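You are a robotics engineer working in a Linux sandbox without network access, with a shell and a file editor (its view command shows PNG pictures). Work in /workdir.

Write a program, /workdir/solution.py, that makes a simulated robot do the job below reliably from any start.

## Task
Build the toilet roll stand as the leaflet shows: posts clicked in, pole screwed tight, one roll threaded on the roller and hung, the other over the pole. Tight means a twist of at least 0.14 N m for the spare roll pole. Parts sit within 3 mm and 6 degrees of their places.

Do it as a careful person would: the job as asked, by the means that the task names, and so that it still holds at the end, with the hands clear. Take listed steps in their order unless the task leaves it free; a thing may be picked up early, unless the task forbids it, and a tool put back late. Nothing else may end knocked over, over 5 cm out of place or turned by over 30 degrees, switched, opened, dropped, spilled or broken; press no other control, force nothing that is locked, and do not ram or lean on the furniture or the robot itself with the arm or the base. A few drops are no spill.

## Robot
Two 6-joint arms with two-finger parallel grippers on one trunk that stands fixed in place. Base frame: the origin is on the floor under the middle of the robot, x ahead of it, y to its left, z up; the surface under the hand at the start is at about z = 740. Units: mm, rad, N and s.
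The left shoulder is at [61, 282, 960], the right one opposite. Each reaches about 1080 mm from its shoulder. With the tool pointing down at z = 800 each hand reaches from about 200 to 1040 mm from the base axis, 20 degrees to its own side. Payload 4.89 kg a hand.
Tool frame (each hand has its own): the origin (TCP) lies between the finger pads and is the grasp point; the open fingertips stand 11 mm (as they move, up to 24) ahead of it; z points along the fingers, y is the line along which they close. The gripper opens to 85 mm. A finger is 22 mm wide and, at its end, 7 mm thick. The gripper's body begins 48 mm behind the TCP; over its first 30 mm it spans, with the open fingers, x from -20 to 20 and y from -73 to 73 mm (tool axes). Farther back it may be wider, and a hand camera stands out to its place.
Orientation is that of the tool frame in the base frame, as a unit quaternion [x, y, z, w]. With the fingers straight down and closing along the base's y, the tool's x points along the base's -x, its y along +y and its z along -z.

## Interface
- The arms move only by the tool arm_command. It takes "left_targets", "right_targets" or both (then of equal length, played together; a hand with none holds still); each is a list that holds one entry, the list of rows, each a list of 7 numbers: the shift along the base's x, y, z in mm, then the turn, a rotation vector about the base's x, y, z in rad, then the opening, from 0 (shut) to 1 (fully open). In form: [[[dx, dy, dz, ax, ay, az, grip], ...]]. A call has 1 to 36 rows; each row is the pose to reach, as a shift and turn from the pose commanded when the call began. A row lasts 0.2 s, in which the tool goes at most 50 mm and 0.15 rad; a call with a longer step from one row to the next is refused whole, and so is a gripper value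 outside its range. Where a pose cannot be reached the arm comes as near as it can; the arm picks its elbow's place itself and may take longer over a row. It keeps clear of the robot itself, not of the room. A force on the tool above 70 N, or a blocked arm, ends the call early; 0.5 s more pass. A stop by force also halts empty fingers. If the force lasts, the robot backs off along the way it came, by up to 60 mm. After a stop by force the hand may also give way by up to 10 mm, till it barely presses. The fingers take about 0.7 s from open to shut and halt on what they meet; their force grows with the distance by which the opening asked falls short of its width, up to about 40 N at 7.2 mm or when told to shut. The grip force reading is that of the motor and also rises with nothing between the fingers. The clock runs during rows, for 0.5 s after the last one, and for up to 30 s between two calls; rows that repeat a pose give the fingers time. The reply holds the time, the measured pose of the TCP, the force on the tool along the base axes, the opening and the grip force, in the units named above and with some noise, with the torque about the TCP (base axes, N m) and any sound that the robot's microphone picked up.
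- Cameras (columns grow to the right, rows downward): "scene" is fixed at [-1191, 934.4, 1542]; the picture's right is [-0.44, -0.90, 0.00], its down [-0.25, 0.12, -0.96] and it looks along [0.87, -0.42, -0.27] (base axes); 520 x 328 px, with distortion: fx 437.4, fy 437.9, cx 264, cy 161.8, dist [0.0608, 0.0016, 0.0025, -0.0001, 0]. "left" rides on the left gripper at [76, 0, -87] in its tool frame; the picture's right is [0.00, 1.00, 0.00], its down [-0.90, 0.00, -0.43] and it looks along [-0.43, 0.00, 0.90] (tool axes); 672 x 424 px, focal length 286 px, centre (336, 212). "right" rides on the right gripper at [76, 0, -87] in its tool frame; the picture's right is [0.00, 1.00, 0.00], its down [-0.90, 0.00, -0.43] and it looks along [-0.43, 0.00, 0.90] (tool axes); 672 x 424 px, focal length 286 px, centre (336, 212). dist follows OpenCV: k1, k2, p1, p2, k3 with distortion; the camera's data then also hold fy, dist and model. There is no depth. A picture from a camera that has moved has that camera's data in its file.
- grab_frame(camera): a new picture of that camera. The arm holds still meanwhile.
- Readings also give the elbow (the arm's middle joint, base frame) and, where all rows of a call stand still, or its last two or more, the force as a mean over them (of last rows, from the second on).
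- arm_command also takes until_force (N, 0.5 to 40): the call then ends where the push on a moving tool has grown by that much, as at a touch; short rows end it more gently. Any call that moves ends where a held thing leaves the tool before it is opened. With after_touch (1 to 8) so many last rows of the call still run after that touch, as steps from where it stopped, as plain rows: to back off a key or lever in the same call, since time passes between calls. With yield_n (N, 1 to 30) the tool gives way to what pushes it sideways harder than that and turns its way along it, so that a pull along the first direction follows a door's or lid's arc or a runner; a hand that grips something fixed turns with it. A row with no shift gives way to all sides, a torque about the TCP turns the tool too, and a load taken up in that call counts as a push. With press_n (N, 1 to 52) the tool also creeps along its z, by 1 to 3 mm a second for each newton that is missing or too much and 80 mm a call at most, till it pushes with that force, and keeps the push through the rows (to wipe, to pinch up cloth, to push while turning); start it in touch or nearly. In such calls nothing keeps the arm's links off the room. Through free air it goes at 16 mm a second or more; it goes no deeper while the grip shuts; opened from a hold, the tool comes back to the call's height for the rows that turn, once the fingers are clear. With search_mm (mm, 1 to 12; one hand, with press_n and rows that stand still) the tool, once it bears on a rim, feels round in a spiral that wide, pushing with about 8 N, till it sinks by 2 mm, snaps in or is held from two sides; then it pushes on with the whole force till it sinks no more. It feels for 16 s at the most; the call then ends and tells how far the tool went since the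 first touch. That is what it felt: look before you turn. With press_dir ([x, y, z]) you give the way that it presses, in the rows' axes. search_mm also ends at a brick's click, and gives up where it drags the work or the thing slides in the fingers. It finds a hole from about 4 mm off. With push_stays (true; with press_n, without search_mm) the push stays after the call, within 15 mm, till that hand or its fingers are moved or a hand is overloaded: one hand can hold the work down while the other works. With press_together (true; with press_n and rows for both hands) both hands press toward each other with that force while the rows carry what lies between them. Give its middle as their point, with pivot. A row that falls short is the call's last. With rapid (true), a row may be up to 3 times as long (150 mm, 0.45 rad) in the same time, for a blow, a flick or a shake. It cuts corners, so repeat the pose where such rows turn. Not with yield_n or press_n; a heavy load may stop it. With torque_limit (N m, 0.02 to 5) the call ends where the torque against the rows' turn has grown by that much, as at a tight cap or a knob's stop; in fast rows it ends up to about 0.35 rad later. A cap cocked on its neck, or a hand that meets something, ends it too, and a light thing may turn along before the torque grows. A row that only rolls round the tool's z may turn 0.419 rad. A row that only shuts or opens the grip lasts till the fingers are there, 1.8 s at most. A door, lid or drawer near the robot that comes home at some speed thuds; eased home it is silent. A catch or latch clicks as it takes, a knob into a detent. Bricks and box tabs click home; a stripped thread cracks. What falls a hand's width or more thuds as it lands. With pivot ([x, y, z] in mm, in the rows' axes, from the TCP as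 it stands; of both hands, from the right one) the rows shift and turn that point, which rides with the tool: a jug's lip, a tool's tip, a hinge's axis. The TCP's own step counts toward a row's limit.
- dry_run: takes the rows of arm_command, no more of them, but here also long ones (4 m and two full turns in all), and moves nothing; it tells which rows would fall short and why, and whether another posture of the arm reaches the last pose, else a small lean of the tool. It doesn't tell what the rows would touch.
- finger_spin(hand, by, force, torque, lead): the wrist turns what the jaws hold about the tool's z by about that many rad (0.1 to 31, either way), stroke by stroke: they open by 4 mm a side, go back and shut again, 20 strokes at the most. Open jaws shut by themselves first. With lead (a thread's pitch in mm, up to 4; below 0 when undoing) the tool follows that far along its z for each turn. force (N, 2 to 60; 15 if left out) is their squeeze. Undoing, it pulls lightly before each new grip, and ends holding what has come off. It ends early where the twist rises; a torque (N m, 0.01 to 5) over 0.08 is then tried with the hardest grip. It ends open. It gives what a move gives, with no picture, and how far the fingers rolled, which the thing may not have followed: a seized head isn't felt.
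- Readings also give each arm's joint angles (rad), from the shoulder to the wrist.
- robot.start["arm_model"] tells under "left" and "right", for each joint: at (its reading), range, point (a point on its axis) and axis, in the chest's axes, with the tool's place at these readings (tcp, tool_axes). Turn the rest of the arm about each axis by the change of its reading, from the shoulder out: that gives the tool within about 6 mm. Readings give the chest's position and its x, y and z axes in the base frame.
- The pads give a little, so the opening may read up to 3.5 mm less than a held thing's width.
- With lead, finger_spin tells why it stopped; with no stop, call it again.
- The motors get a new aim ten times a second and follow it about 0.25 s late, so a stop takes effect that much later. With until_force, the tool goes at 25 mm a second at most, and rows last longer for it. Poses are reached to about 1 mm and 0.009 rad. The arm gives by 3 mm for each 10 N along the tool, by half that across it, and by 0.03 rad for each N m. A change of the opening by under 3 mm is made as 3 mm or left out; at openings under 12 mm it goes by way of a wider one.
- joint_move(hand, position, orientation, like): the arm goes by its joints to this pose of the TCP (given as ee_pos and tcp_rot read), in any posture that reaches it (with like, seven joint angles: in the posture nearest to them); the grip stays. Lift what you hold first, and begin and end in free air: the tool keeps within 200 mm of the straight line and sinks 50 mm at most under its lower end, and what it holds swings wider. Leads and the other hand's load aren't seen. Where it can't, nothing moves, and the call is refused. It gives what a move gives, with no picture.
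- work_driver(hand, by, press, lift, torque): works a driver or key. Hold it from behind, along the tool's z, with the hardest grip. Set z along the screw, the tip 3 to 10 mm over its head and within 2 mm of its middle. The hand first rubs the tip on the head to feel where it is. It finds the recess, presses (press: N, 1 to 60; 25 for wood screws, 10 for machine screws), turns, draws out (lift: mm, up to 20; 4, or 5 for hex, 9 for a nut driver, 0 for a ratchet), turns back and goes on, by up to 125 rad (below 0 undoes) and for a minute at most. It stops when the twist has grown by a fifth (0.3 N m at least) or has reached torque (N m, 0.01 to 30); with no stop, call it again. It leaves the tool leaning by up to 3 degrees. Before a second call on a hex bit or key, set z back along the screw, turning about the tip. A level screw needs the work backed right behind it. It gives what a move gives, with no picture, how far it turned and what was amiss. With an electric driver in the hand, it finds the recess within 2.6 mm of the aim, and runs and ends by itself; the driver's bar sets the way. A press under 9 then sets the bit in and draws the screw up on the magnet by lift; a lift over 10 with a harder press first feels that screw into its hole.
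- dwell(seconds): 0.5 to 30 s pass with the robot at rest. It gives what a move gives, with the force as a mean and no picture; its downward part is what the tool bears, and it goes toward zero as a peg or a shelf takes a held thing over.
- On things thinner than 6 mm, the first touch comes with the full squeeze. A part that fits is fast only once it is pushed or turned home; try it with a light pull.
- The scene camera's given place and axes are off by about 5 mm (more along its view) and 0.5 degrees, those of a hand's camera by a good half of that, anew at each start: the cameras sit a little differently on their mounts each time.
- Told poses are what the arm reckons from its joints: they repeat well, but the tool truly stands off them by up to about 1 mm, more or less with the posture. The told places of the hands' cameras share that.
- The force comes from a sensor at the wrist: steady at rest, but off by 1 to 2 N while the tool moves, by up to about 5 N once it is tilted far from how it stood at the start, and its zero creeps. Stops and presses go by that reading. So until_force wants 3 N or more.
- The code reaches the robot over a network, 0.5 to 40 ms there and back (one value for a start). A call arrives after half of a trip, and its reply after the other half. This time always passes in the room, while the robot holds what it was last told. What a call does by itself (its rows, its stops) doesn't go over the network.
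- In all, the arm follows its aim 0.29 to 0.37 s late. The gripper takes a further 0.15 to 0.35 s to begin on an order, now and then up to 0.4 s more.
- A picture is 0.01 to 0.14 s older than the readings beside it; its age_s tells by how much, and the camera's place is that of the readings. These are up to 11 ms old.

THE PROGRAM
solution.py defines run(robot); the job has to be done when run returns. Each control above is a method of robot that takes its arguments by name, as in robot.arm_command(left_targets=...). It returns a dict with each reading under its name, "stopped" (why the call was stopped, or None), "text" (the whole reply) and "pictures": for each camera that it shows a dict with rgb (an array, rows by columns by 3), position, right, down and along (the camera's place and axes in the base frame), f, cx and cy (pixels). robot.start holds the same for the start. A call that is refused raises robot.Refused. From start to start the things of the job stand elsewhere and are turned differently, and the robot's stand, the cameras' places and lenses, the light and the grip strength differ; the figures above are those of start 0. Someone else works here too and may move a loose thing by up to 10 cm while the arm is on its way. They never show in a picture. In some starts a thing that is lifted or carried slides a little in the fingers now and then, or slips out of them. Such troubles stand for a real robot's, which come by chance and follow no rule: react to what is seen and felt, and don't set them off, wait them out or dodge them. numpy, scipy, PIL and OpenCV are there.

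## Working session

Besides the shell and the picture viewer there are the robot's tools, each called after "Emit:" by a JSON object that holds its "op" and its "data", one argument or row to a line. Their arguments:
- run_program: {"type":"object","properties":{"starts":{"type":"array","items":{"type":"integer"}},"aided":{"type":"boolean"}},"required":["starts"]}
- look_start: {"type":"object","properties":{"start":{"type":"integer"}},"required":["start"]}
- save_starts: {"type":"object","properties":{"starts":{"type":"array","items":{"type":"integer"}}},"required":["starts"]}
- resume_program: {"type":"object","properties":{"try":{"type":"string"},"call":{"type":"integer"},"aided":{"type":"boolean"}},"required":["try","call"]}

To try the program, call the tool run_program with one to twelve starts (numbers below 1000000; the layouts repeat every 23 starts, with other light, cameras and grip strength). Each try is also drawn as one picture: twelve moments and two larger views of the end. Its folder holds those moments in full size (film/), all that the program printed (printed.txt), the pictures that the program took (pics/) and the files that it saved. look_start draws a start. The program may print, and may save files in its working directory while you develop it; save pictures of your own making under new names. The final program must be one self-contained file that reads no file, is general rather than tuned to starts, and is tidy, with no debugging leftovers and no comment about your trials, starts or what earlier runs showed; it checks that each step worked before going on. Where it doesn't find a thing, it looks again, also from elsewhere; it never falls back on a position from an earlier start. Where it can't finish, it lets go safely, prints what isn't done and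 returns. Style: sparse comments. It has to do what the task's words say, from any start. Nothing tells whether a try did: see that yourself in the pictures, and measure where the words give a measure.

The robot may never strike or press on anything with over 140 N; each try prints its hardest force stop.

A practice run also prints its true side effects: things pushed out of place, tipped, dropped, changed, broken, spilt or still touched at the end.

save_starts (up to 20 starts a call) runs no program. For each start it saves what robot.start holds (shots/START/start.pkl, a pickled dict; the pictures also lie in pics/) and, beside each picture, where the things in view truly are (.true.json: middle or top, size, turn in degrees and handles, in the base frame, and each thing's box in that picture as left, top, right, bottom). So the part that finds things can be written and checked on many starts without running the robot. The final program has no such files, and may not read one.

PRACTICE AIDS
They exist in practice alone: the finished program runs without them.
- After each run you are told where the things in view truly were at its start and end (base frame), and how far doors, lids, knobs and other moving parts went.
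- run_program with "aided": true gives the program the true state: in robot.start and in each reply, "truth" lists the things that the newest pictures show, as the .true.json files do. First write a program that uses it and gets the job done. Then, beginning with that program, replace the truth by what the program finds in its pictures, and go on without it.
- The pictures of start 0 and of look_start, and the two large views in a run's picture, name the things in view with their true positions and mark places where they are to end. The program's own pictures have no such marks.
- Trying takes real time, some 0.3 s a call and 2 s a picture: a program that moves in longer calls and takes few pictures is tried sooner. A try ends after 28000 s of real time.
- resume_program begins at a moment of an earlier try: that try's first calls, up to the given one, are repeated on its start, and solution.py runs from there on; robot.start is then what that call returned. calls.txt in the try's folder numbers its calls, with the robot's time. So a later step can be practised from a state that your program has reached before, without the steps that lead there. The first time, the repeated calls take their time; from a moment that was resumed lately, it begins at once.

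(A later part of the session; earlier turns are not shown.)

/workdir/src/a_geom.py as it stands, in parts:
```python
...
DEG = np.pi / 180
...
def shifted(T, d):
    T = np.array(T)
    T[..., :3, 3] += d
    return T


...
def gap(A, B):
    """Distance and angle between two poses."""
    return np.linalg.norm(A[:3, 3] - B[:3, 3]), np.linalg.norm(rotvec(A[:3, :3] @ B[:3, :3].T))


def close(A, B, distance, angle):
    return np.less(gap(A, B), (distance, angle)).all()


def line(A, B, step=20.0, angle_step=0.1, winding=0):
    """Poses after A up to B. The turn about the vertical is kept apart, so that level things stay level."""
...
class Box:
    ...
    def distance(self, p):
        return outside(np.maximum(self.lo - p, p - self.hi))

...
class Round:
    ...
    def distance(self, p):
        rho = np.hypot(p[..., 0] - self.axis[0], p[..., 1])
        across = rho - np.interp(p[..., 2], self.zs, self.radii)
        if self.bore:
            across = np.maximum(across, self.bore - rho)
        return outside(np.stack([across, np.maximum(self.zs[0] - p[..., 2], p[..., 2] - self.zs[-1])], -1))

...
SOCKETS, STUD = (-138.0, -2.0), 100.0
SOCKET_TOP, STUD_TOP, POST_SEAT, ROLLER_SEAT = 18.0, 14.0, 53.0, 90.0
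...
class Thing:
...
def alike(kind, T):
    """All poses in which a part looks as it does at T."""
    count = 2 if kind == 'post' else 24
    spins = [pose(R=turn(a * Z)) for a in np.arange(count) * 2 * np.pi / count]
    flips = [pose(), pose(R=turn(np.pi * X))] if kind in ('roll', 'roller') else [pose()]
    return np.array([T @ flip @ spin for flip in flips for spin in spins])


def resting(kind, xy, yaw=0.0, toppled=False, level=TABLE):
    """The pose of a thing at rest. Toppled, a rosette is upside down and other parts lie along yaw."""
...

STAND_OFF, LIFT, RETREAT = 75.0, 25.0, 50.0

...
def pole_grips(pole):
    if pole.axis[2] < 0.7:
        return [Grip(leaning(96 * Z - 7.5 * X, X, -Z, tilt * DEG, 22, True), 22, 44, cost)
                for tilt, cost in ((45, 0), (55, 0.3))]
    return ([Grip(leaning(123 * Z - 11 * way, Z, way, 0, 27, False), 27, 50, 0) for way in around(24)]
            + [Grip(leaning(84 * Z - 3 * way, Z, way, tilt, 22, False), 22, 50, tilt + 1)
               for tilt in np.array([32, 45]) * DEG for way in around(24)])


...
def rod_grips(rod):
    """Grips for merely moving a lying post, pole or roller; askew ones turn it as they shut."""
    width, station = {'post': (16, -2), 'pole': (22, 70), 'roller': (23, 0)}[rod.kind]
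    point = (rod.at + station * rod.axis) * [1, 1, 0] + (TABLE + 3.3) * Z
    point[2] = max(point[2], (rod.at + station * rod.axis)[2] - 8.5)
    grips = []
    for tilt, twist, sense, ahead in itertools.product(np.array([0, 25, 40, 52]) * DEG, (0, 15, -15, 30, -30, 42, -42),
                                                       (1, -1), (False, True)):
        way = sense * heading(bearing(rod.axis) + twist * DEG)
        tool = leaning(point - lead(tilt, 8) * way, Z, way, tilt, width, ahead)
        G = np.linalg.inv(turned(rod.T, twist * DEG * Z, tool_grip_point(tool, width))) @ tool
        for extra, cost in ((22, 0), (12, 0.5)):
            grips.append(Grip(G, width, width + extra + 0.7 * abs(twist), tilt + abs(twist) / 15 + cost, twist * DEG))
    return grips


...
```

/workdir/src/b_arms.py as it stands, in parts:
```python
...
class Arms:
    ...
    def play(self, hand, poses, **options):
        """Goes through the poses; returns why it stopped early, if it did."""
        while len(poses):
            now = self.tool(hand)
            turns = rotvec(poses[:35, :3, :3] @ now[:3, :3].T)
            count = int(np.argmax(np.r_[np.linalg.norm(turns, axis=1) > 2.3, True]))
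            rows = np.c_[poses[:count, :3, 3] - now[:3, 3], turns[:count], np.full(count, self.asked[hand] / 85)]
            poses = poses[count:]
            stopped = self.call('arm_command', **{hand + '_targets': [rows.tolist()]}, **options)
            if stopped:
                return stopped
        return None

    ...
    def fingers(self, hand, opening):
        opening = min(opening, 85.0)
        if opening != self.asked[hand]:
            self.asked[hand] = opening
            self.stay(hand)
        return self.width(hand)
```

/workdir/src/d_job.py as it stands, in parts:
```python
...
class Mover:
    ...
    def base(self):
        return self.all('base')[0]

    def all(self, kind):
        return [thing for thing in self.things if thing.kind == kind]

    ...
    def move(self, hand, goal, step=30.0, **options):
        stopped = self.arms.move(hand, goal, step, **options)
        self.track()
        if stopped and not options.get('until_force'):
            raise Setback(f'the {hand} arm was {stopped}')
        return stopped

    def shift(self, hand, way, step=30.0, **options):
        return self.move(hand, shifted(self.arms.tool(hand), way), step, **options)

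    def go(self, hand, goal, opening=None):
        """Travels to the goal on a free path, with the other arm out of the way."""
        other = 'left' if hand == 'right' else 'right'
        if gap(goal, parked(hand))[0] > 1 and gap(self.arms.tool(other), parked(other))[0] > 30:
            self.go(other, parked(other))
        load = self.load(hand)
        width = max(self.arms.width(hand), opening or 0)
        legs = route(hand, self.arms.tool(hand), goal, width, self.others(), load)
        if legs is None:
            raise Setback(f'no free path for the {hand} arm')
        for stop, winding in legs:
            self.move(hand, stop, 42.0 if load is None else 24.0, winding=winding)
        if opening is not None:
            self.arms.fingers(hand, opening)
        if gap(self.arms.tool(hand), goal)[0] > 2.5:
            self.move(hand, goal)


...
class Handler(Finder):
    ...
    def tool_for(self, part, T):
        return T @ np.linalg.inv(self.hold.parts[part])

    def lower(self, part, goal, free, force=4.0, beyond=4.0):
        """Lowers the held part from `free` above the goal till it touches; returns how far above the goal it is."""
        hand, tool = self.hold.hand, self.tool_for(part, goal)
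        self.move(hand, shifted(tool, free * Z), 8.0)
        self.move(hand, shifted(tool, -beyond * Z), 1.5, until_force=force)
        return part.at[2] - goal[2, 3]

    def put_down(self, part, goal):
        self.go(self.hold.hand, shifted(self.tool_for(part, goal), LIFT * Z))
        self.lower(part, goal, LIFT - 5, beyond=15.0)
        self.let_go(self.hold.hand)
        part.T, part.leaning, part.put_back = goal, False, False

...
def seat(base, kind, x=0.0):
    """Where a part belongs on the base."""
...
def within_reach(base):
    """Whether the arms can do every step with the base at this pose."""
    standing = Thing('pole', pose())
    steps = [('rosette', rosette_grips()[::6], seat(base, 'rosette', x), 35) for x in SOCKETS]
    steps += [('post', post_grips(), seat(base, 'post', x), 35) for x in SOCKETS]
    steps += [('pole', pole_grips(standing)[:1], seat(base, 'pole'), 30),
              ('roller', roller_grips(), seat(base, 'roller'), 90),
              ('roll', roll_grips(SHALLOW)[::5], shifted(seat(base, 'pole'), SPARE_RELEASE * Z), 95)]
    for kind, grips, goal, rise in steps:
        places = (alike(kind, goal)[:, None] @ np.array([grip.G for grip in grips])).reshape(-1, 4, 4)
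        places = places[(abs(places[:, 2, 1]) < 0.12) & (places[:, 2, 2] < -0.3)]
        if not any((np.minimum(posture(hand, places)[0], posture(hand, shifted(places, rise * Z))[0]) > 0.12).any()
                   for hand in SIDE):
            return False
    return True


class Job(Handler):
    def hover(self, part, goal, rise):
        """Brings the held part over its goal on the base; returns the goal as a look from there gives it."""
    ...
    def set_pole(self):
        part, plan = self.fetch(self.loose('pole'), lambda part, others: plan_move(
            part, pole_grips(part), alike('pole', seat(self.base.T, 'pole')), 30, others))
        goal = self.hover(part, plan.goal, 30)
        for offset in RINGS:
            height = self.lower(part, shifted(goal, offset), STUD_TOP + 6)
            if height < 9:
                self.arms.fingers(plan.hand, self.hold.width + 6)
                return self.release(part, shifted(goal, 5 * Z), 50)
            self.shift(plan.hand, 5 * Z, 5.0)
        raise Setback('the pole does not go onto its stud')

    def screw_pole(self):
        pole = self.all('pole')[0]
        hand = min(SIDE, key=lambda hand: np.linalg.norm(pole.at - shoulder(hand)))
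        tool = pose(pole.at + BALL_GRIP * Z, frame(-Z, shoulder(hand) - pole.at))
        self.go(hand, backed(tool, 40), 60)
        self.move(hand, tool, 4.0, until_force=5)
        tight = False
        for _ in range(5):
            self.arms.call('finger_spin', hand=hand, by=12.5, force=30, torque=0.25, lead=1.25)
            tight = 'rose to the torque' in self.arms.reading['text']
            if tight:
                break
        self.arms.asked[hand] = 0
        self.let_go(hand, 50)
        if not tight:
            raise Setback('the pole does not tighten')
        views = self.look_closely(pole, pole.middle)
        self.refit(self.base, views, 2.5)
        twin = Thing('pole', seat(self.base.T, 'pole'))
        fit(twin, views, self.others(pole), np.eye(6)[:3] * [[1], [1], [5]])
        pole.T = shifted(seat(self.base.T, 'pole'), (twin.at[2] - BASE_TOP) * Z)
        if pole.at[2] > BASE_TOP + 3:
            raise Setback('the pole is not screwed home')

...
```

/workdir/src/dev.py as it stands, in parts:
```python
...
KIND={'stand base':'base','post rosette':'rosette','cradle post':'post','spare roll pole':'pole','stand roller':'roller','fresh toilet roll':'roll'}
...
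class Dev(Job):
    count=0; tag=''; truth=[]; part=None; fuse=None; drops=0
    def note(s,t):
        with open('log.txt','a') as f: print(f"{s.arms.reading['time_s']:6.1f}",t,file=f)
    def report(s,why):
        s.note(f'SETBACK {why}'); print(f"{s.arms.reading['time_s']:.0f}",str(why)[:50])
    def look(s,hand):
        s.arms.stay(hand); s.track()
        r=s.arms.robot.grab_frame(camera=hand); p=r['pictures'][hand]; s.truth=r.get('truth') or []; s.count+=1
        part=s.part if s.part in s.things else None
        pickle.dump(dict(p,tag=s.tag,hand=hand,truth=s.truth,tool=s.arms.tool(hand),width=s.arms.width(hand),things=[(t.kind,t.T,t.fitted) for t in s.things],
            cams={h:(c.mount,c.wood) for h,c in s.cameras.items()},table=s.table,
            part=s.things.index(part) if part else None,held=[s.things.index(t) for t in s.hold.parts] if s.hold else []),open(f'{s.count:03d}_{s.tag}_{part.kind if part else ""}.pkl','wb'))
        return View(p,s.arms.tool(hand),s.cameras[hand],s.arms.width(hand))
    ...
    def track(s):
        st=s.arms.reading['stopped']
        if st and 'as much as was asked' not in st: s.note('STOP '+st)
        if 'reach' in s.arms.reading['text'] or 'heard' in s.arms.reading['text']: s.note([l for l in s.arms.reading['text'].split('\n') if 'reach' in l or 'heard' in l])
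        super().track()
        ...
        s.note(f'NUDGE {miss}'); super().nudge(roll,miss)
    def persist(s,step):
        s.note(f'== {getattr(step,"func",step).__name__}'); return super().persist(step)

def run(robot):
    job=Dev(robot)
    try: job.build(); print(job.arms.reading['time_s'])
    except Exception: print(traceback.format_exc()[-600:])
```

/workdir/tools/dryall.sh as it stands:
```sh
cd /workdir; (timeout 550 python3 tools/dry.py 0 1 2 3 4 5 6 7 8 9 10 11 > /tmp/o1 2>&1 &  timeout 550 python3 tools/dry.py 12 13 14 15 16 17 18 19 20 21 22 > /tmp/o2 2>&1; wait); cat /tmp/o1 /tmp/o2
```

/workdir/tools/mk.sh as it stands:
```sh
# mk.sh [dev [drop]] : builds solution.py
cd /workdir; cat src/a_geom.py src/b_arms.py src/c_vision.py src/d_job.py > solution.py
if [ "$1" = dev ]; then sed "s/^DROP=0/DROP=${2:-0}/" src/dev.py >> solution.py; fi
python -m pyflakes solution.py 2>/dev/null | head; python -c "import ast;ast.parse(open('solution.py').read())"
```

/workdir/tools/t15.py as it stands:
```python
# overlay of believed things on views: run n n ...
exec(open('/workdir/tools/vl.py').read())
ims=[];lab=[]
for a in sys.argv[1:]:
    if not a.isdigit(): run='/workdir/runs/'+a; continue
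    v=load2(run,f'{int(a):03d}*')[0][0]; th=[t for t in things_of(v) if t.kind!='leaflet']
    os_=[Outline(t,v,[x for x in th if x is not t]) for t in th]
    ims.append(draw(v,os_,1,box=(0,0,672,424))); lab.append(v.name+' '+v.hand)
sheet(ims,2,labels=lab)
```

Emit:
{"op": "resume_program", "data": {
  "try": "018_start61",
  "call": 220
}}

```text
start 61: the program ran to its end; ended at 389 s after 7 calls; force stops 0; side effects: stand pole is still touched; picture: runs/020_start61/film.png
truly, at the start (base frame, mm): stand base middle [774.0, -27.0, 759.0], turned 1.0 degrees; post rosette middle [1003.0, 235.0, 748.0], turned -131.0 degrees; post rosette middle [794.0, 255.0, 748.0], turned -121.0 degrees; stand roller middle [696.0, -229.0, 751.0], turned 88.0 degrees; fresh toilet roll middle [886.0, -206.0, 791.0], turned -70.0 degrees; fresh toilet roll middle [1019.0, -368.0, 791.0], turned 75.0 degrees; cradle post middle [680.0, 300.0, 751.0], turned 1.0 degrees; cradle post middle [655.0, 119.0, 751.0], turned -11.0 degrees; spare roll pole middle [880.0, 160.0, 837.0], turned -90.0 degrees
truly, at the end (base frame, mm): stand base middle [745.0, -27.0, 759.0], turned 2.0 degrees; post rosette middle [608.0, -31.0, 768.0], turned 62.0 degrees; post rosette middle [744.0, -27.0, 768.0], turned -119.0 degrees; stand roller middle [696.0, -229.0, 751.0], turned 88.0 degrees; fresh toilet roll middle [886.0, -206.0, 791.0], turned -70.0 degrees; fresh toilet roll middle [1019.0, -368.0, 791.0], turned 75.0 degrees; cradle post middle [743.0, -27.0, 813.0], turned -179.0 degrees; cradle post middle [607.0, -32.0, 813.0], turned -178.0 degrees; spare roll pole middle [880.0, 160.0, 866.0], turned -90.0 degrees; leaflet middle [1151.0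, -46.0, 873.0], turned -75.0 degrees
[873.8, 160.3, 870.5] [0.0, 0.961, 0.001, 0.278] [-0.2, 0.0, -0.2] [0.03, -0.05, -0.02] 24.2
[873.9, 160.3, 875.7] [0.0, -0.6, -0.3] [0.09, -0.03, 0.03] None
[873.9, 160.5, 879.8] [0.1, -0.1, -2.2] [0.06, -0.06, -0.01] None
[874.2, 160.6, 885.3] [-0.1, 0.0, -1.7] [0.02, -0.05, 0.0] None
[873.4, 159.9, 890.9] [0.4, 0.3, -1.7] [0.0, 0.01, -0.05] None
[873.8, 160.0, 895.3] [0.2, 0.2, -2.0] [0.01, -0.04, -0.03] None
[873.8, 160.3, 900.4] [-0.1, 0.3, -2.0] [-0.01, -0.07, -0.04] None
[873.8, 160.1, 905.1] [-0.1, 0.0, -2.3] [0.03, -0.09, -0.02] None
```

```bash
cd /workdir && python - <<'E'
def sub(s,a,b):
    assert s.count(a)==1,(s.count(a),a); return s.replace(a,b)
g=open('src/a_geom.py').read()
g=sub(g,"STAND_OFF, LIFT, RETREAT = 75.0, 25.0, 50.0","STAND_OFF, LIFT, RETREAT = 75.0, 35.0, 50.0")
g=sub(g,"tilt * DEG, 22, True), 22, 44, cost)","tilt * DEG, 24, True), 24, 46, cost)")
g=sub(g,"way, tilt, 22, False), 22, 50, tilt + 1)","way, tilt, 24, False), 24, 50, tilt + 1)")
g=sub(g,"'pole': (22, 70)","'pole': (24, 70)")
open('src/a_geom.py','w').write(g)
b=open('src/b_arms.py').read()
b=sub(b,"""            now = self.tool(hand)
""","""            now = self.tool(hand)
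            poses = np.concatenate([line(now, poses[0], 46, 0.135), poses[1:]])
""")
open('src/b_arms.py','w').write(b)
j=open('src/d_job.py').read()
j=sub(j,"        if gap(self.arms.tool(hand), goal)[0] > 2.5:\n","        if not close(self.arms.tool(hand), goal, 2.5, 0.02):\n")
j=sub(j,'''        """Lowers the held part from `free` above the goal till it touches; returns how far above the goal it is."""
        hand, tool = self.hold.hand, self.tool_for(part, goal)
        self.move(hand, shifted(tool, free * Z), 8.0)
        self.move(hand, shifted(tool, -beyond * Z), 1.5, until_force=force)
''','''        """Lowers the held part, slowly from `free` above the goal, till it touches; returns its height then."""
        hand, tool = self.hold.hand, self.tool_for(part, goal)
        if not self.move(hand, shifted(tool, free * Z), 4.0, until_force=force + 2):
            self.move(hand, shifted(tool, -beyond * Z), 1.5, until_force=force)
''')
j=sub(j,"self.lower(part, goal, LIFT - 5, beyond=15.0)","self.lower(part, goal, 15, beyond=15.0)")
j=sub(j,"alike('pole', seat(self.base.T, 'pole')), 30, others))\n        goal = self.hover(part, plan.goal, 30)\n",
"""alike('pole', seat(self.base.T, 'pole')), 45, others))
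        origin = self.hold.origin
        for rack in self.all('rack'):
            if rack.distance(part.at - LIFT * Z) < 5:
                self.hold = self.hold._replace(origin=shifted(origin, (rack.at - part.at) * [0.5, 0.5, 0]))
        goal = self.hover(part, plan.goal, 45)
        self.feel_foot(part, shifted(goal, 24 * self.base.T[:3, 1]))
""")
j=sub(j,"    def screw_pole(self):",'''    def feel_foot(self, part, T):
        """Stands the held part on the base at T, to learn how far it has slid in the fingers."""
        hand = self.hold.hand
        self.move(hand, shifted(self.tool_for(part, T), 45 * Z), 8.0)
        slid = self.lower(part, T, 8)
        self.hold.parts[part] = np.linalg.inv(self.arms.tool(hand)) @ shifted(part.T, -slid * Z)
        self.shift(hand, 28 * Z, 8.0)

    def screw_pole(self):''')
j=sub(j,"seat(base, 'pole'), 30),","seat(base, 'pole'), 40),")
j=j.replace("""            height = self.lower(part, shifted(goal, offset), STUD_TOP + 6)
            if height < 9:""","""            if self.lower(part, shifted(goal, offset), STUD_TOP + 6) < 9:""")
open('src/d_job.py','w').write(j)
d=open('src/dev.py').read()
d=sub(d,"    def persist(s,step):",'''    def verdict(s):
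        tr=s.last
        b=[t for t in tr if t['name']=='stand base']
        if not b: return
        B=resting('base',b[0]['centre'][:2],b[0]['yaw']*DEG); B[:3,:3]=s.base.T[:3,:3]; out=''
        for n,k,xs in (('ros','rosette',SOCKETS),('post','post',SOCKETS),('pole','pole',[0]),('rlr','roller',[0]),('hung','hung',[0]),('spare','spare',[0])):
            for x in xs:
                want=Thing('roll' if k in('hung','spare') else k,seat(B,k,x)); c=[t for t in tr if KIND.get(t['name'])==want.kind]
                t=min(c,key=lambda t:np.linalg.norm(want.middle-t['centre']),default=None)
                e=np.linalg.norm(want.middle-t['centre']) if t else 99
                out+=f' {n} {e:.1f}' if e<40 else f' {n} ?'
                if k=='post' and e<40: out+=f"/{(t['yaw']-s.base.yaw/DEG+90)%180-90:.0f}"
        s.note('END'+out); print(out)
    def persist(s,step):''')
d=sub(d,"s.count+=1\n","s.count+=1\n        s.last=s.truth+[t for t in s.last if t['name'] in('post rosette','cradle post') and t['centre'][2]>765][:40]\n")
d=sub(d,"count=0; tag=''","last=[]; count=0; tag=''")
d=sub(d,"print(job.arms.reading['time_s'])","job.verdict()")
d=d.replace("'as much as was asked' not in st:","'as much as was asked' not in st and 'twist' not in st:")
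open('src/dev.py','w').write(d)
E
export OMP_NUM_THREADS=1; bash tools/dryall.sh | grep -v "stand is built" | grep -i "fail\|setb\|not\|error\|DRAG"; bash tools/mk.sh dev
```

```text
6 8s DRAG 38 [-1.   0.1 -0. ] post:l0/0(0.9)>[732. 132.] post:l0/0(1.0)>[672.  12.] roll:r36/54(0.9)>[705. -75.]
7 7s DRAG 33 [-1. -0. -0.] post:l40/40tw42(6.0)>[792. 432.] roll:r36/54(0.9)>[ 795. -525.]
12 7s DRAG 43 [-1.   0.1 -0. ] roll:r36/54(1.2)>[ 795. -515.] NUDGEFAIL1
15 8s DRAG 38 [-1. -0. -0.] post:l0/0(0.9)>[732. 162.] roll:r36/54(0.9)>[ 855. -255.]
17 10s DRAG 103 [-1.  -0.2 -0. ] roll:r36/54(0.9)>[ 795. -425.]
21 16s roller:r0/0(0.0)>[ 756. -524.] DRAG 53 [-0.9  0.3  0. ] pole:l32/32(1.6)>[694.  44.] post:l25/25(1.5)>[732. 172.] roll:r36/54(2.5)>[ 765. -665.]
```

Emit:
{"op": "run_program", "data": {
  "starts": [61,62,63,64,65,66,67,68],
  "aided": true
}}

```text
start 61: the program ran to its end; ended at 1066 s after 579 calls; force stops 0; side effects: none; picture: runs/021_start61/film.png
truly, at the start (base frame, mm): stand base middle [774.0, -27.0, 759.0], turned 1.0 degrees; post rosette middle [1003.0, 235.0, 748.0], turned -131.0 degrees; post rosette middle [794.0, 255.0, 748.0], turned -121.0 degrees; stand roller middle [696.0, -229.0, 751.0], turned 88.0 degrees; fresh toilet roll middle [886.0, -206.0, 791.0], turned -70.0 degrees; fresh toilet roll middle [1019.0, -368.0, 791.0], turned 75.0 degrees; cradle post middle [680.0, 300.0, 751.0], turned 1.0 degrees; cradle post middle [655.0, 119.0, 751.0], turned -11.0 degrees; spare roll pole middle [880.0, 160.0, 837.0], turned -90.0 degrees
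truly, at the end (base frame, mm): stand base middle [740.0, -27.0, 759.0], turned 2.0 degrees; post rosette middle [603.0, -31.0, 768.0], turned 65.0 degrees; post rosette middle [738.0, -27.0, 768.0], turned -119.0 degrees; stand roller middle [669.0, -30.0, 850.0], turned 2.0 degrees; fresh toilet roll middle [672.0, -31.0, 841.0], turned 92.0 degrees; fresh toilet roll middle [842.0, -23.0, 811.0], turned 80.0 degrees; cradle post middle [738.0, -27.0, 813.0], turned -178.0 degrees; cradle post middle [602.0, -32.0, 813.0], turned 2.0 degrees; spare roll pole middle [840.0, -24.0, 837.0], turned -86.0 degrees
243 the post slipped out of the fingers
292 the post slipped out of the fingers
386 the post slipped out of the fingers
758 the roller slipped out of the fingers
801 the roller slipped out of the fingers
842 the roller slipped out of the fingers
1017 there is no way to push the roll
The stand is built.
 ros 1.5 ros 0.1 post 0.2/-0 post 0.1/-0 pole 0.8 rlr 1.1 hung 2.4 spare 2.1

start 62: the program ran to its end; ended at 846 s after 412 calls; force stops 0; side effects: none; picture: runs/021_start62/film.png
truly, at the start (base frame, mm): stand base middle [836.0, -116.0, 759.0], turned -100.0 degrees; post rosette middle [642.0, 147.0, 748.0], turned 77.0 degrees; post rosette middle [646.0, 32.0, 748.0], turned 18.0 degrees; stand roller middle [655.0, -185.0, 751.0], turned 65.0 degrees; fresh toilet roll middle [936.0, -404.0, 791.0], turned 94.0 degrees; fresh toilet roll middle [886.0, -549.0, 791.0], turned -84.0 degrees; cradle post middle [767.0, 354.0, 751.0], turned -173.0 degrees; cradle post middle [753.0, 245.0, 751.0], turned 85.0 degrees; spare roll pole middle [880.0, 160.0, 837.0], turned -90.0 degrees
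truly, at the end (base frame, mm): stand base middle [835.0, -116.0, 759.0], turned -100.0 degrees; post rosette middle [858.0, 20.0, 768.0], turned 6.0 degrees; post rosette middle [835.0, -115.0, 768.0], turned -83.0 degrees; stand roller middle [847.0, -49.0, 850.0], turned -100.0 degrees; fresh toilet roll middle [817.0, -214.0, 811.0], turned 85.0 degrees; fresh toilet roll middle [848.0, -45.0, 841.0], turned 170.0 degrees; cradle post middle [835.0, -114.0, 813.0], turned -100.0 degrees; cradle post middle [859.0, 20.0, 813.0], turned -99.0 degrees; spare roll pole middle [818.0, -214.0, 837.0], turned -128.0 degrees
The stand is built.
 ros 0.9 ros 1.0 post 0.1/1 post 0.3/-0 pole 0.6 rlr 1.9 hung 2.2 spare 0.8

start 63: the program ran to its end; ended at 808 s after 397 calls; force stops 0; side effects: none; picture: runs/021_start63/film.png
truly, at the start (base frame, mm): stand base middle [843.0, 29.0, 759.0], turned 12.0 degrees; post rosette middle [793.0, 336.0, 748.0], turned -125.0 degrees; post rosette middle [685.0, 359.0, 748.0], turned -74.0 degrees; stand roller middle [817.0, -206.0, 751.0], turned 84.0 degrees; fresh toilet roll middle [849.0, -411.0, 791.0], turned 23.0 degrees; fresh toilet roll middle [959.0, -187.0, 791.0], turned -14.0 degrees; cradle post middle [721.0, 189.0, 751.0], turned 75.0 degrees; cradle post middle [610.0, 147.0, 751.0], turned 108.0 degrees; spare roll pole middle [880.0, 260.0, 837.0], turned -90.0 degrees
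truly, at the end (base frame, mm): stand base middle [746.0, 11.0, 759.0], turned 12.0 degrees; post rosette middle [611.0, -18.0, 768.0], turned -121.0 degrees; post rosette middle [743.0, 10.0, 768.0], turned -62.0 degrees; stand roller middle [675.0, -4.0, 850.0], turned -168.0 degrees; fresh toilet roll middle [679.0, -3.0, 841.0], turned 102.0 degrees; fresh toilet roll middle [844.0, 32.0, 811.0], turned 19.0 degrees; cradle post middle [744.0, 10.0, 813.0], turned -168.0 degrees; cradle post middle [611.0, -18.0, 813.0], turned -168.0 degrees; spare roll pole middle [844.0, 32.0, 837.0], turned -70.0 degrees
539 the roll slipped out of the fingers
The stand is built.
 ros 0.1 ros 1.2 post 0.1/-0 post 0.6/-0 pole 0.2 rlr 2.6 hung 1.6 spare 0.2

start 64: the program ran to its end; ended at 844 s after 412 calls; force stops 0; side effects: none; picture: runs/021_start64/film.png
truly, at the start (base frame, mm): stand base middle [903.0, -124.0, 759.0], turned -96.0 degrees; post rosette middle [719.0, -136.0, 748.0], turned 177.0 degrees; post rosette middle [748.0, 156.0, 748.0], turned 106.0 degrees; stand roller middle [774.0, -417.0, 752.0], turned 100.0 degrees; fresh toilet roll middle [649.0, -263.0, 791.0], turned -110.0 degrees; fresh toilet roll middle [919.0, -450.0, 791.0], turned 30.0 degrees; cradle post middle [971.0, 251.0, 751.0], turned -112.0 degrees; cradle post middle [710.0, -22.0, 751.0], turned -109.0 degrees; spare roll pole middle [880.0, 160.0, 837.0], turned -90.0 degrees
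truly, at the end (base frame, mm): stand base middle [903.0, -124.0, 759.0], turned -96.0 degrees; post rosette middle [902.0, -122.0, 768.0], turned -114.0 degrees; post rosette middle [917.0, 13.0, 768.0], turned 55.0 degrees; fresh toilet roll middle [911.0, -54.0, 841.0], turned 174.0 degrees; fresh toilet roll middle [893.0, -224.0, 811.0], turned 97.0 degrees; cradle post middle [903.0, -122.0, 813.0], turned -93.0 degrees; cradle post middle [917.0, 13.0, 813.0], turned -93.0 degrees; spare roll pole middle [892.0, -224.0, 837.0], turned -156.0 degrees
The stand is built.
 ros 0.5 ros 1.2 post 0.5/3 post 0.2/3 pole 0.8 rlr 1.6 hung 0.8 spare 0.7

start 65: the program ran to its end; ended at 921 s after 459 calls; force stops 0; side effects: none; picture: runs/021_start65/film.png
truly, at the start (base frame, mm): stand base middle [820.0, -166.0, 759.0], turned 170.0 degrees; post rosette middle [778.0, -3.0, 748.0], turned 7.0 degrees; post rosette middle [633.0, 211.0, 748.0], turned 41.0 degrees; stand roller middle [809.0, -564.0, 751.0], turned -34.0 degrees; fresh toilet roll middle [858.0, -351.0, 791.0], turned 101.0 degrees; fresh toilet roll middle [1015.0, -677.0, 791.0], turned 2.0 degrees; cradle post middle [780.0, 279.0, 751.0], turned -57.0 degrees; cradle post middle [1017.0, -18.0, 751.0], turned 14.0 degrees; spare roll pole middle [880.0, 60.0, 837.0], turned -90.0 degrees
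truly, at the end (base frame, mm): stand base middle [820.0, -166.0, 759.0], turned 170.0 degrees; post rosette middle [956.0, -189.0, 768.0], turned -15.0 degrees; post rosette middle [822.0, -167.0, 768.0], turned -41.0 degrees; stand roller middle [809.0, -564.0, 751.0], turned -34.0 degrees; fresh toilet roll middle [858.0, -351.0, 791.0], turned 101.0 degrees; fresh toilet roll middle [1015.0, -677.0, 791.0], turned 2.0 degrees; cradle post middle [956.0, -190.0, 813.0], turned 170.0 degrees; cradle post middle [1084.0, -75.0, 752.0], turned -90.0 degrees; spare roll pole middle [723.0, 107.0, 817.0], turned -90.0 degrees
342 the post slipped out of the fingers
482 there is no way to take the post
536 there is no way to take the post
590 there is no way to take the post
646 there is no way to take the post
700 there is no way to take the post
752 there is no way to take the post
805 there is no way to take the post
858 there is no way to take the post
911 there is no way to take the post
Not done: a post and all that follows, as there is no way to take the post.
 ros 0.4 ros 0.7 post 0.6/-0 post ? pole ? rlr ? hung ? spare ?

start 66: the program ran to its end; ended at 835 s after 392 calls; force stops 0; side effects: none; picture: runs/021_start66/film.png
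truly, at the start (base frame, mm): stand base middle [851.0, -26.0, 759.0], turned -163.0 degrees; post rosette middle [811.0, 148.0, 748.0], turned -14.0 degrees; post rosette middle [835.0, 280.0, 748.0], turned 89.0 degrees; stand roller middle [904.0, -276.0, 751.0], turned -89.0 degrees; fresh toilet roll middle [812.0, -259.0, 791.0], turned -99.0 degrees; fresh toilet roll middle [844.0, -503.0, 791.0], turned 46.0 degrees; cradle post middle [703.0, 266.0, 751.0], turned -129.0 degrees; cradle post middle [1072.0, 283.0, 751.0], turned -95.0 degrees; spare roll pole middle [930.0, 210.0, 837.0], turned -90.0 degrees
truly, at the end (base frame, mm): stand base middle [852.0, -25.0, 759.0], turned -163.0 degrees; post rosette middle [854.0, -25.0, 768.0], turned -102.0 degrees; post rosette middle [984.0, 15.0, 768.0], turned 121.0 degrees; stand roller middle [917.0, -5.0, 850.0], turned -163.0 degrees; fresh toilet roll middle [919.0, -4.0, 841.0], turned -73.0 degrees; fresh toilet roll middle [757.0, -54.0, 811.0], turned -116.0 degrees; cradle post middle [853.0, -24.0, 813.0], turned -163.0 degrees; spare roll pole middle [756.0, -54.0, 837.0], turned 154.0 degrees
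The stand is built.
 ros 0.1 ros 0.6 post 0.1/3 post 1.0/0 pole 0.3 rlr 2.0 hung 0.7 spare 0.7

start 67: the program ran to its end; ended at 995 s after 524 calls; force stops 0; side effects: none; picture: runs/021_start67/film.png
truly, at the start (base frame, mm): stand base middle [860.0, -142.0, 759.0], turned 71.0 degrees; post rosette middle [643.0, -81.0, 748.0], turned 102.0 degrees; post rosette middle [638.0, 75.0, 748.0], turned -126.0 degrees; stand roller middle [629.0, -318.0, 752.0], turned -134.0 degrees; fresh toilet roll middle [868.0, -402.0, 791.0], turned -88.0 degrees; fresh toilet roll middle [803.0, -662.0, 791.0], turned 165.0 degrees; cradle post middle [982.0, 93.0, 751.0], turned -13.0 degrees; cradle post middle [769.0, 192.0, 751.0], turned 103.0 degrees; spare roll pole middle [880.0, 110.0, 837.0], turned -90.0 degrees
truly, at the end (base frame, mm): stand base middle [842.0, -186.0, 759.0], turned 71.0 degrees; post rosette middle [841.0, -187.0, 768.0], turned -105.0 degrees; post rosette middle [797.0, -316.0, 768.0], turned -56.0 degrees; stand roller middle [818.0, -253.0, 850.0], turned 71.0 degrees; fresh toilet roll middle [874.0, -93.0, 811.0], turned 1.0 degrees; fresh toilet roll middle [819.0, -252.0, 841.0], turned -19.0 degrees; cradle post middle [796.0, -317.0, 813.0], turned -106.0 degrees; cradle post middle [841.0, -188.0, 813.0], turned -109.0 degrees; spare roll pole middle [875.0, -92.0, 837.0], turned -15.0 degrees
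193 the rosette slipped out of the fingers
229 the rosette slipped out of the fingers
The stand is built.
 ros 0.5 ros 1.0 post 0.9/3 post 0.4/0 pole 0.5 rlr 1.3 hung 0.1 spare 1.7

start 68: the program ran to its end; ended at 1172 s after 662 calls; force stops 0; side effects: none; picture: runs/021_start68/film.png
truly, at the start (base frame, mm): stand base middle [764.0, 46.0, 759.0], turned -92.0 degrees; post rosette middle [608.0, 301.0, 748.0], turned -111.0 degrees; post rosette middle [733.0, 402.0, 748.0], turned 175.0 degrees; stand roller middle [656.0, -280.0, 759.0], turned -90.0 degrees; fresh toilet roll middle [930.0, -419.0, 791.0], turned 0.0 degrees; fresh toilet roll middle [925.0, -218.0, 791.0], turned 76.0 degrees; cradle post middle [725.0, 275.0, 751.0], turned -9.0 degrees; cradle post middle [913.0, 112.0, 751.0], turned 47.0 degrees; spare roll pole middle [880.0, 260.0, 837.0], turned -90.0 degrees
truly, at the end (base frame, mm): stand base middle [765.0, 46.0, 759.0], turned -92.0 degrees; post rosette middle [769.0, 184.0, 768.0], turned 158.0 degrees; post rosette middle [764.0, 49.0, 768.0], turned 83.0 degrees; stand roller middle [656.0, -280.0, 759.0], turned -90.0 degrees; fresh toilet roll middle [930.0, -419.0, 791.0], turned 0.0 degrees; fresh toilet roll middle [794.0, -274.0, 795.0], turned -59.0 degrees; cradle post middle [769.0, 184.0, 813.0], turned -92.0 degrees; cradle post middle [765.0, 48.0, 813.0], turned -92.0 degrees; spare roll pole middle [761.0, -54.0, 837.0], turned 180.0 degrees
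662 the fingers missed the roller
719 the fingers missed the roller
775 the fingers missed the roller
828 the fingers missed the roller
884 the fingers missed the roller
942 the fingers missed the roller
999 the fingers missed the roller
1053 the fingers missed the roller
1111 the fingers missed the roller
1165 the fingers missed the roller
Not done: the hung roll and all that follows, as the fingers missed the roller.
 ros 0.3 ros 1.5 post 0.3/-0 post 0.1/-0 pole 0.9 rlr ? hung ? spare ?
```

```bash
cd /workdir && sed -n 2p runs/021_start68/log.txt | tr ' ' '\n' | tr '\n' ' ' | cut -c1-600; sed -n '/== hang_roll/,$p' runs/021_start68/log.txt | sed -n 7,16p | cut -c1-170; sed -n '/== set_post/,$p' runs/021_start65/log.txt | grep -v refit | head -24 | cut -c1-170; ls runs/021_start68/ | grep roller | head -4;  ls runs/021_start65/ | grep "inspect" | tail -2
```

```text
  72.9 roll[ 929.7 -418.3  791. ]0.69 roll[ 924.1 -217.8  791. ]0.55 leaflet[1048.   -86.7  745. ]0.59 base[764.2  46.3 760. ]0.75 pole[879.1 260.4 760. ]0.69 rack[881.1 320.3 740. ]0.55 rosette[607.2 302.1 740. ]0.69 rosette[732.5 402.5 740. ]0.65 post[725.4 275.3 751.3]0.65 post[912.8 113.  751.3]0.56 roller[ 655.7 -281.   751.5]0.46 
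 614.3    lowered roll 0.0
 628.3 inspect #52 roll [ 794.  -273.   794.5] ax 0.00 lean False moved 2.4 err [-0.   1.  -0.5] yaw -59.0 tilt 90
 634.8 inspect #54 roller [ 659.1 -280.1  751.5] ax 0.00 lean False moved 3.5 err [ 3.1 -0.1 -7.5] yaw -90.0 tilt 4 BIGERR
 634.8 PICK roller [ 659.1 -280.1  751.5] right tilt 12/12 tw 0 -> [766.3 116.2 870. ]
 641.7    refit #55 roller x1 0.44 by [-3.1  4.8  0. ] err [-0.   4.8 -7.5] yaw -90.0 tilt 4 BIGERR
 650.5 inspect #57 roller [ 659.  -279.8  751.5] ax 0.00 lean False moved 0.3 err [ 3.   0.2 -7.5] yaw -90.0 tilt 4 BIGERR
 662.2 SETBACK the fingers missed the roller
 673.9 inspect #59 roller [ 658.4 -280.2  751.5] ax 0.00 lean False moved 0.7 err [ 2.4 -0.2 -7.5] yaw -90.0 tilt 4 BIGERR
 681.5 inspect #61 roll [ 794.2 -273.1  794.5] ax 0.00 lean False moved 0.3 err [ 0.2  0.9 -0.5] yaw -59.0 tilt 90
 687.9 inspect #63 roller [ 658.5 -280.1  751.5] ax 0.00 lean False moved 0.1 err [ 2.5 -0.1 -7.5] yaw -90.0 tilt 4 BIGERR
 203.4 == set_post
 212.8 inspect #26 post [780.2 279.4 751.3] ax -0.10 lean False moved 0.6 err [0.2 0.4 0.3] yaw -57.0 tilt 96
 212.8 PICK post [780.2 279.4 751.3] left tilt 0/0 tw 0 -> [762.  297.  751.3]
 227.6    width 15.9 for 16.0
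 234.5    lowered post 0.2
 247.0 inspect #29 post [760.8 297.2 751.3] ax -0.10 lean False moved 1.2 err [-0.2  1.2  0.3] yaw -90.0 tilt 96
 247.0 PICK post [760.8 297.2 751.3] right tilt 51/45 tw 0 -> [ 957.4 -189.1  813. ]
 268.5    width 15.9 for 16.0
 283.7    lowered post 0.8
 288.9 == click_post
 303.0 == set_post
 324.9 inspect #34 post [1017.7  -17.8  751.3] ax -0.10 lean False moved 0.4 err [0.7 0.2 0.3] yaw 14.0 tilt 96
 324.9 PICK post [1017.7  -17.8  751.3] right tilt 40/40 tw 0 -> [732.  117.  751.3]
 339.1    width 15.9 for 16.0
 341.6 STOP stopped in row 9 (right hand): the held thing left the tool; the commanded pose is now the measured one
 341.6 ['heard: thud']
 341.6 SETBACK the post slipped out of the fingers
 392.6 inspect #39 post [1084.7  -73.7  751.3] ax -0.10 lean False moved 86.0 err [ 0.7  1.3 -0.7] yaw -90.0 tilt 96
 418.4 inspect #41 post [1084.9  -73.9  751.3] ax -0.10 lean False moved 0.2 err [ 0.9  1.1 -0.7] yaw -90.0 tilt 96
 427.3 inspect #43 pole [880.7  60.1 836.5] ax 1.00 lean False moved 1.1 err [ 0.7  0.1 -0.5] yaw -90.0 tilt 0
 427.3 PICK pole [880.7  60.1 759.5] left tilt 32/32 tw 0 -> [723.5 108.5 740. ]
 450.0    width 24.1 for 24.0
 457.3    lowered pole -0.3
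 481.8 inspect #46 post [1084.8  -72.5  751.3] ax -0.10 lean False moved 1.4 err [ 0.8  2.5 -0.7] yaw -90.0 tilt 96
053_inspect_roller.pkl
054_inspect_roller.pkl
055_confirm_roller.pkl
056_inspect_roller.pkl
077_inspect_post.pkl
078_inspect_post.pkl
```

```bash
cd /workdir && python tools/t15.py 021_start68 53 54 021_start65 77 78
```

```text
(no output)
```

View /workdir/v/a.png

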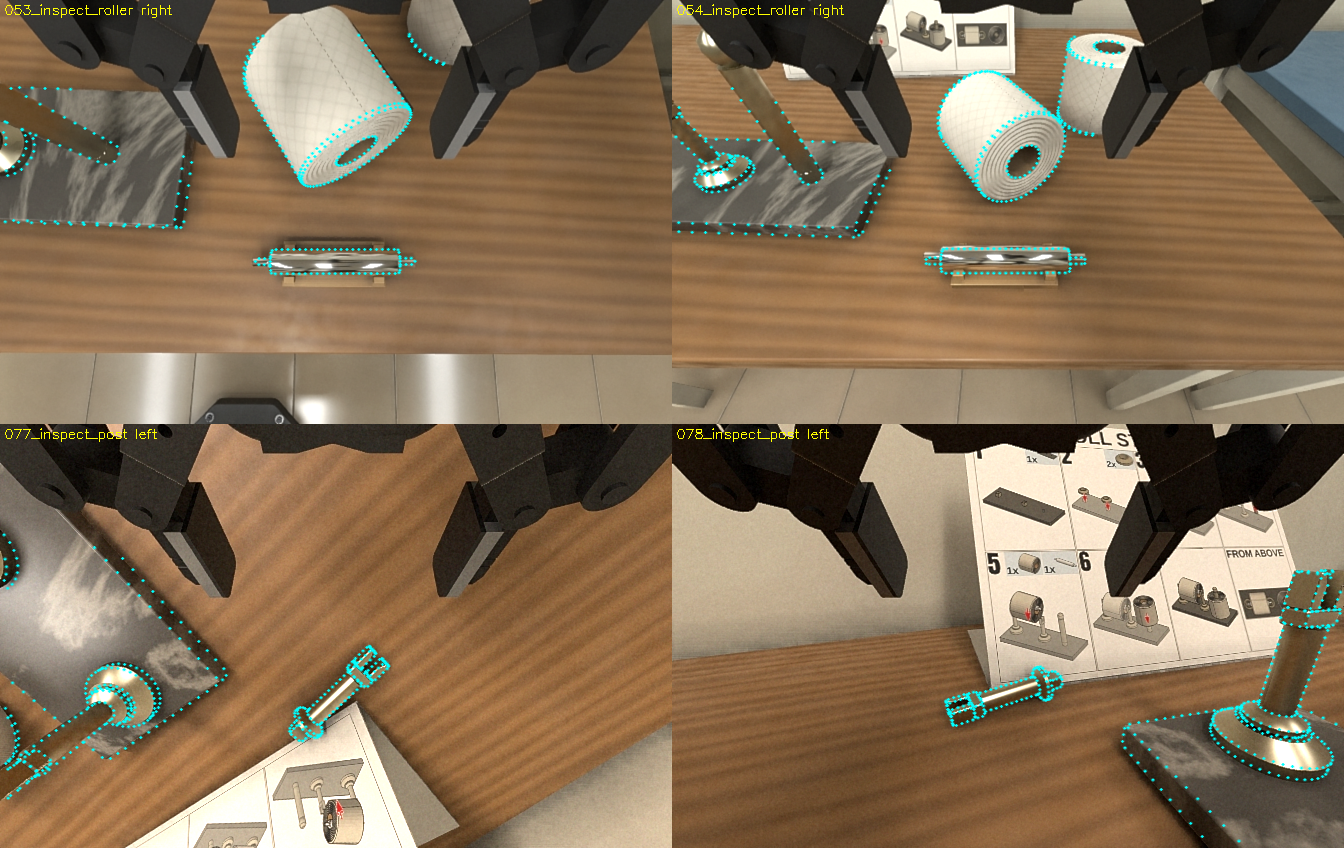

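```bash
cd /workdir && for f in runs/021*/log.txt runs/018*/log.txt; do echo -n "${f:14:2}: "; sed -n '/== centre/,$p' $f | grep -v "inspect\|PICK\|width\|x1\|x3" | awk '/== fit_spare/{printf "| ";next} /== centre/{printf "C ";next} /NUDGE/{printf "N%.1f ",0;s=$0; sub(/.*NUDGE/,"",s); printf "%s ",s;next} /refit.*x2/{s=$0; sub(/.*err /,"",s); sub(/ yaw.*/,"",s); gsub(/ +/," ",s); printf "%s%s ",substr($4,1,1),s; next} /SETBACK/{printf "SETBACK "}' | sed 's/N0.0/N/g; s/  */ /g; s/\[ /[/g; s/ \]/]/g; s/ -*[01]\. *\]/]/g'; echo; done | cut -c1-420
```

```text
61: C b[1.9 1.7] r[1.6 1.] N [-8.5 -0.3] b[2.1 1.7] r[1.1 0.6] | r[0.5 0.7] C b[2.2 0.] r[0.3 0.5] N [6.8 0.9] SETBACK b[2.3 -0.1] r[0.5 0.5] N [6.7 0.9] b[1.9 0.] r[-0.8 0.] C b[2. 1.5] r[1. 0.6] 
62: C b[-0.7 0.] r[-1.3 -0.1] N [-1.6 -8.9] b[-1.2 -0.7] r[-1.9 -1.6] | r[-0.7 -0.8] C b[-1.1 -0.2] r[-1.2 -0.8] N [5.9 -2.9] b[-0.6 -0.] r[-0.6 -0.6] C b[-0.7 -0.3] r[-1.6 -1.4] 
63: C b[1.1 0.5] r[1. -0.2] N [-8.4 -1.8] b[1.2 0.7] r[-0. 1.8] | r[1. 0.3] C b[1. 1.4] r[0.7 0.4] N [-2.8 8.4] b[1.1 0.8] r[1.2 0.4] C b[1.5 0.5] r[0.8 1.3] 
64: C b[-0.1 -0.4] r[-0.8 0.] N [-0.9 -8.8] b[-0. -0.3] r[-0.8 0.1] | r[0.3 0.6] C b[0.4 -0.1] r[0.2 0.9] N [-5.4 -4.5] b[0.4 -0.1] r[0.8 0.9] C b[0. -0.4] r[-0.4 0.2] 
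65: 
66: C b[0.1 -0.5] r[0.1 -0.6] N [-8.3 -2.5] b[-0.2 -0.1] r[0. 0.4] | r[0.5 -0.1] C b[0.2 -0.4] r[0.5 -0.2] N [0. 2.8] b[0.4 -0.4] r[-0.2 -0.7] C b[-0.4 -0.3] r[0.2 0.3] 
67: C b[0.1 -0.9] r[-0. -0.1] N [-3. -8.5] b[-0. -1.1] r[-0.9 -0.3] | r[-0.5 -0.3] C b[-0.1 -1.3] r[-0.9 -0.5] N [8.8 0.7] b[-0.1 -1.2] r[0.1 0.2] C b[-0.1 -0.7] r[-1. 0.1] 
68: 
49: C b[-1.5 0.3] r[-1.5 -1.2] N [-7.1 5.8] b[-1.1 0.8] r[-0.8 0.2] | r[-1.9 -1.2] C b[-0.3 0.8] r[-1.1 -0.6] N [-6.5 -1.2] b[-1.1 -0.] r[-1.7 -0.6] C b[-1.3 0.3] r[-2.5 -0.] 
52: C b[-0.7 0.1] r[-1.2 0.5] N [-1. -8.8] b[-0.4 -0.4] r[-1.4 -0.1] | r[-0.8 -0.2] C b[-0.8 0.6] r[-1. 0.6] N [-5.5 1.5] b[-0.3 -0.1] r[-0.2 0.4] C b[-0.3 -0.3] r[-1.3 0.3] 
55: C b[0.4 0.] r[0.8 -0.4] N [0.4 -8.6] b[0.3 0.1] r[0.1 0.4] | r[-0.1 0.3] C b[0.4 0.1] r[-0.7 0.3] N [3.8 -1.] b[1. 0.1] r[-0.6 -0.4] C b[0.6 -0.] r[0.3 0.7] 
57: C b[1.9 -0.5] r[1.5 0.1] N [-1.2 -9.1] b[1.5 0.1] r[1. 0.2] | r[0.4 0.3] C b[1.4 -0.2] r[0.1 0.2] N [2.7 2.5] b[1.4 -0.3] r[0.6 0.1] C b[1.4 -0.4] r[1.2 0.2] 
58: C b[0.8 0.3] r[1.2 0.1] N [-9. 1.3] b[0.6 1.1] r[-0.1 1.1] | r[-0.3 -0.3] C b[0.3 0.1] r[-0.5 -0.3] N [-1.3 6.6] b[0.2 -0.1] r[0.2 -0.1] N [-1. 1.2] b[0.2 -0.2] r[0.3 -0.1] C b[0.2 1.] r[-0.2 1.1] 
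59: C b[1. -0.3] r[0.9 -0.3] N [-0.3 9.] b[1. -0.6] r[1.1 0.1] | r[0.3 -0.5] C b[0.7 -0.4] r[-0.1 -0.6] N [0.7 8.2] b[0.3 -0.7] r[-0.3 -0.2] C b[0.6 -0.7] r[0.6 -0.1] 
60: C b[1. -1.6] r[0.1 -1.2] N [-0. -9.4] b[-0.2 -0.7] r[-1.2 0.4] | r[0.2 -0.8] C b[0.1 -0.6] r[-0.5 -1.] N [3.1 8.3] b[0.7 -1.1] r[0.8 -0.2] C b[1.1 -1.3] r[0.1 -0.5] 
61: C b[0.5 -1.3] r[0.1 -0.6] N [-8.7 -0.3] b[0.3 -0.2] r[-0.1 1.] | r[0.8 0.5] C b[0.7 0.1] r[0.7 0.5] N [-3. 6.9] b[1. -0.] r[1.3 -0.1] C b[0.8 -1.1] r[-0.2 0.4] 
```

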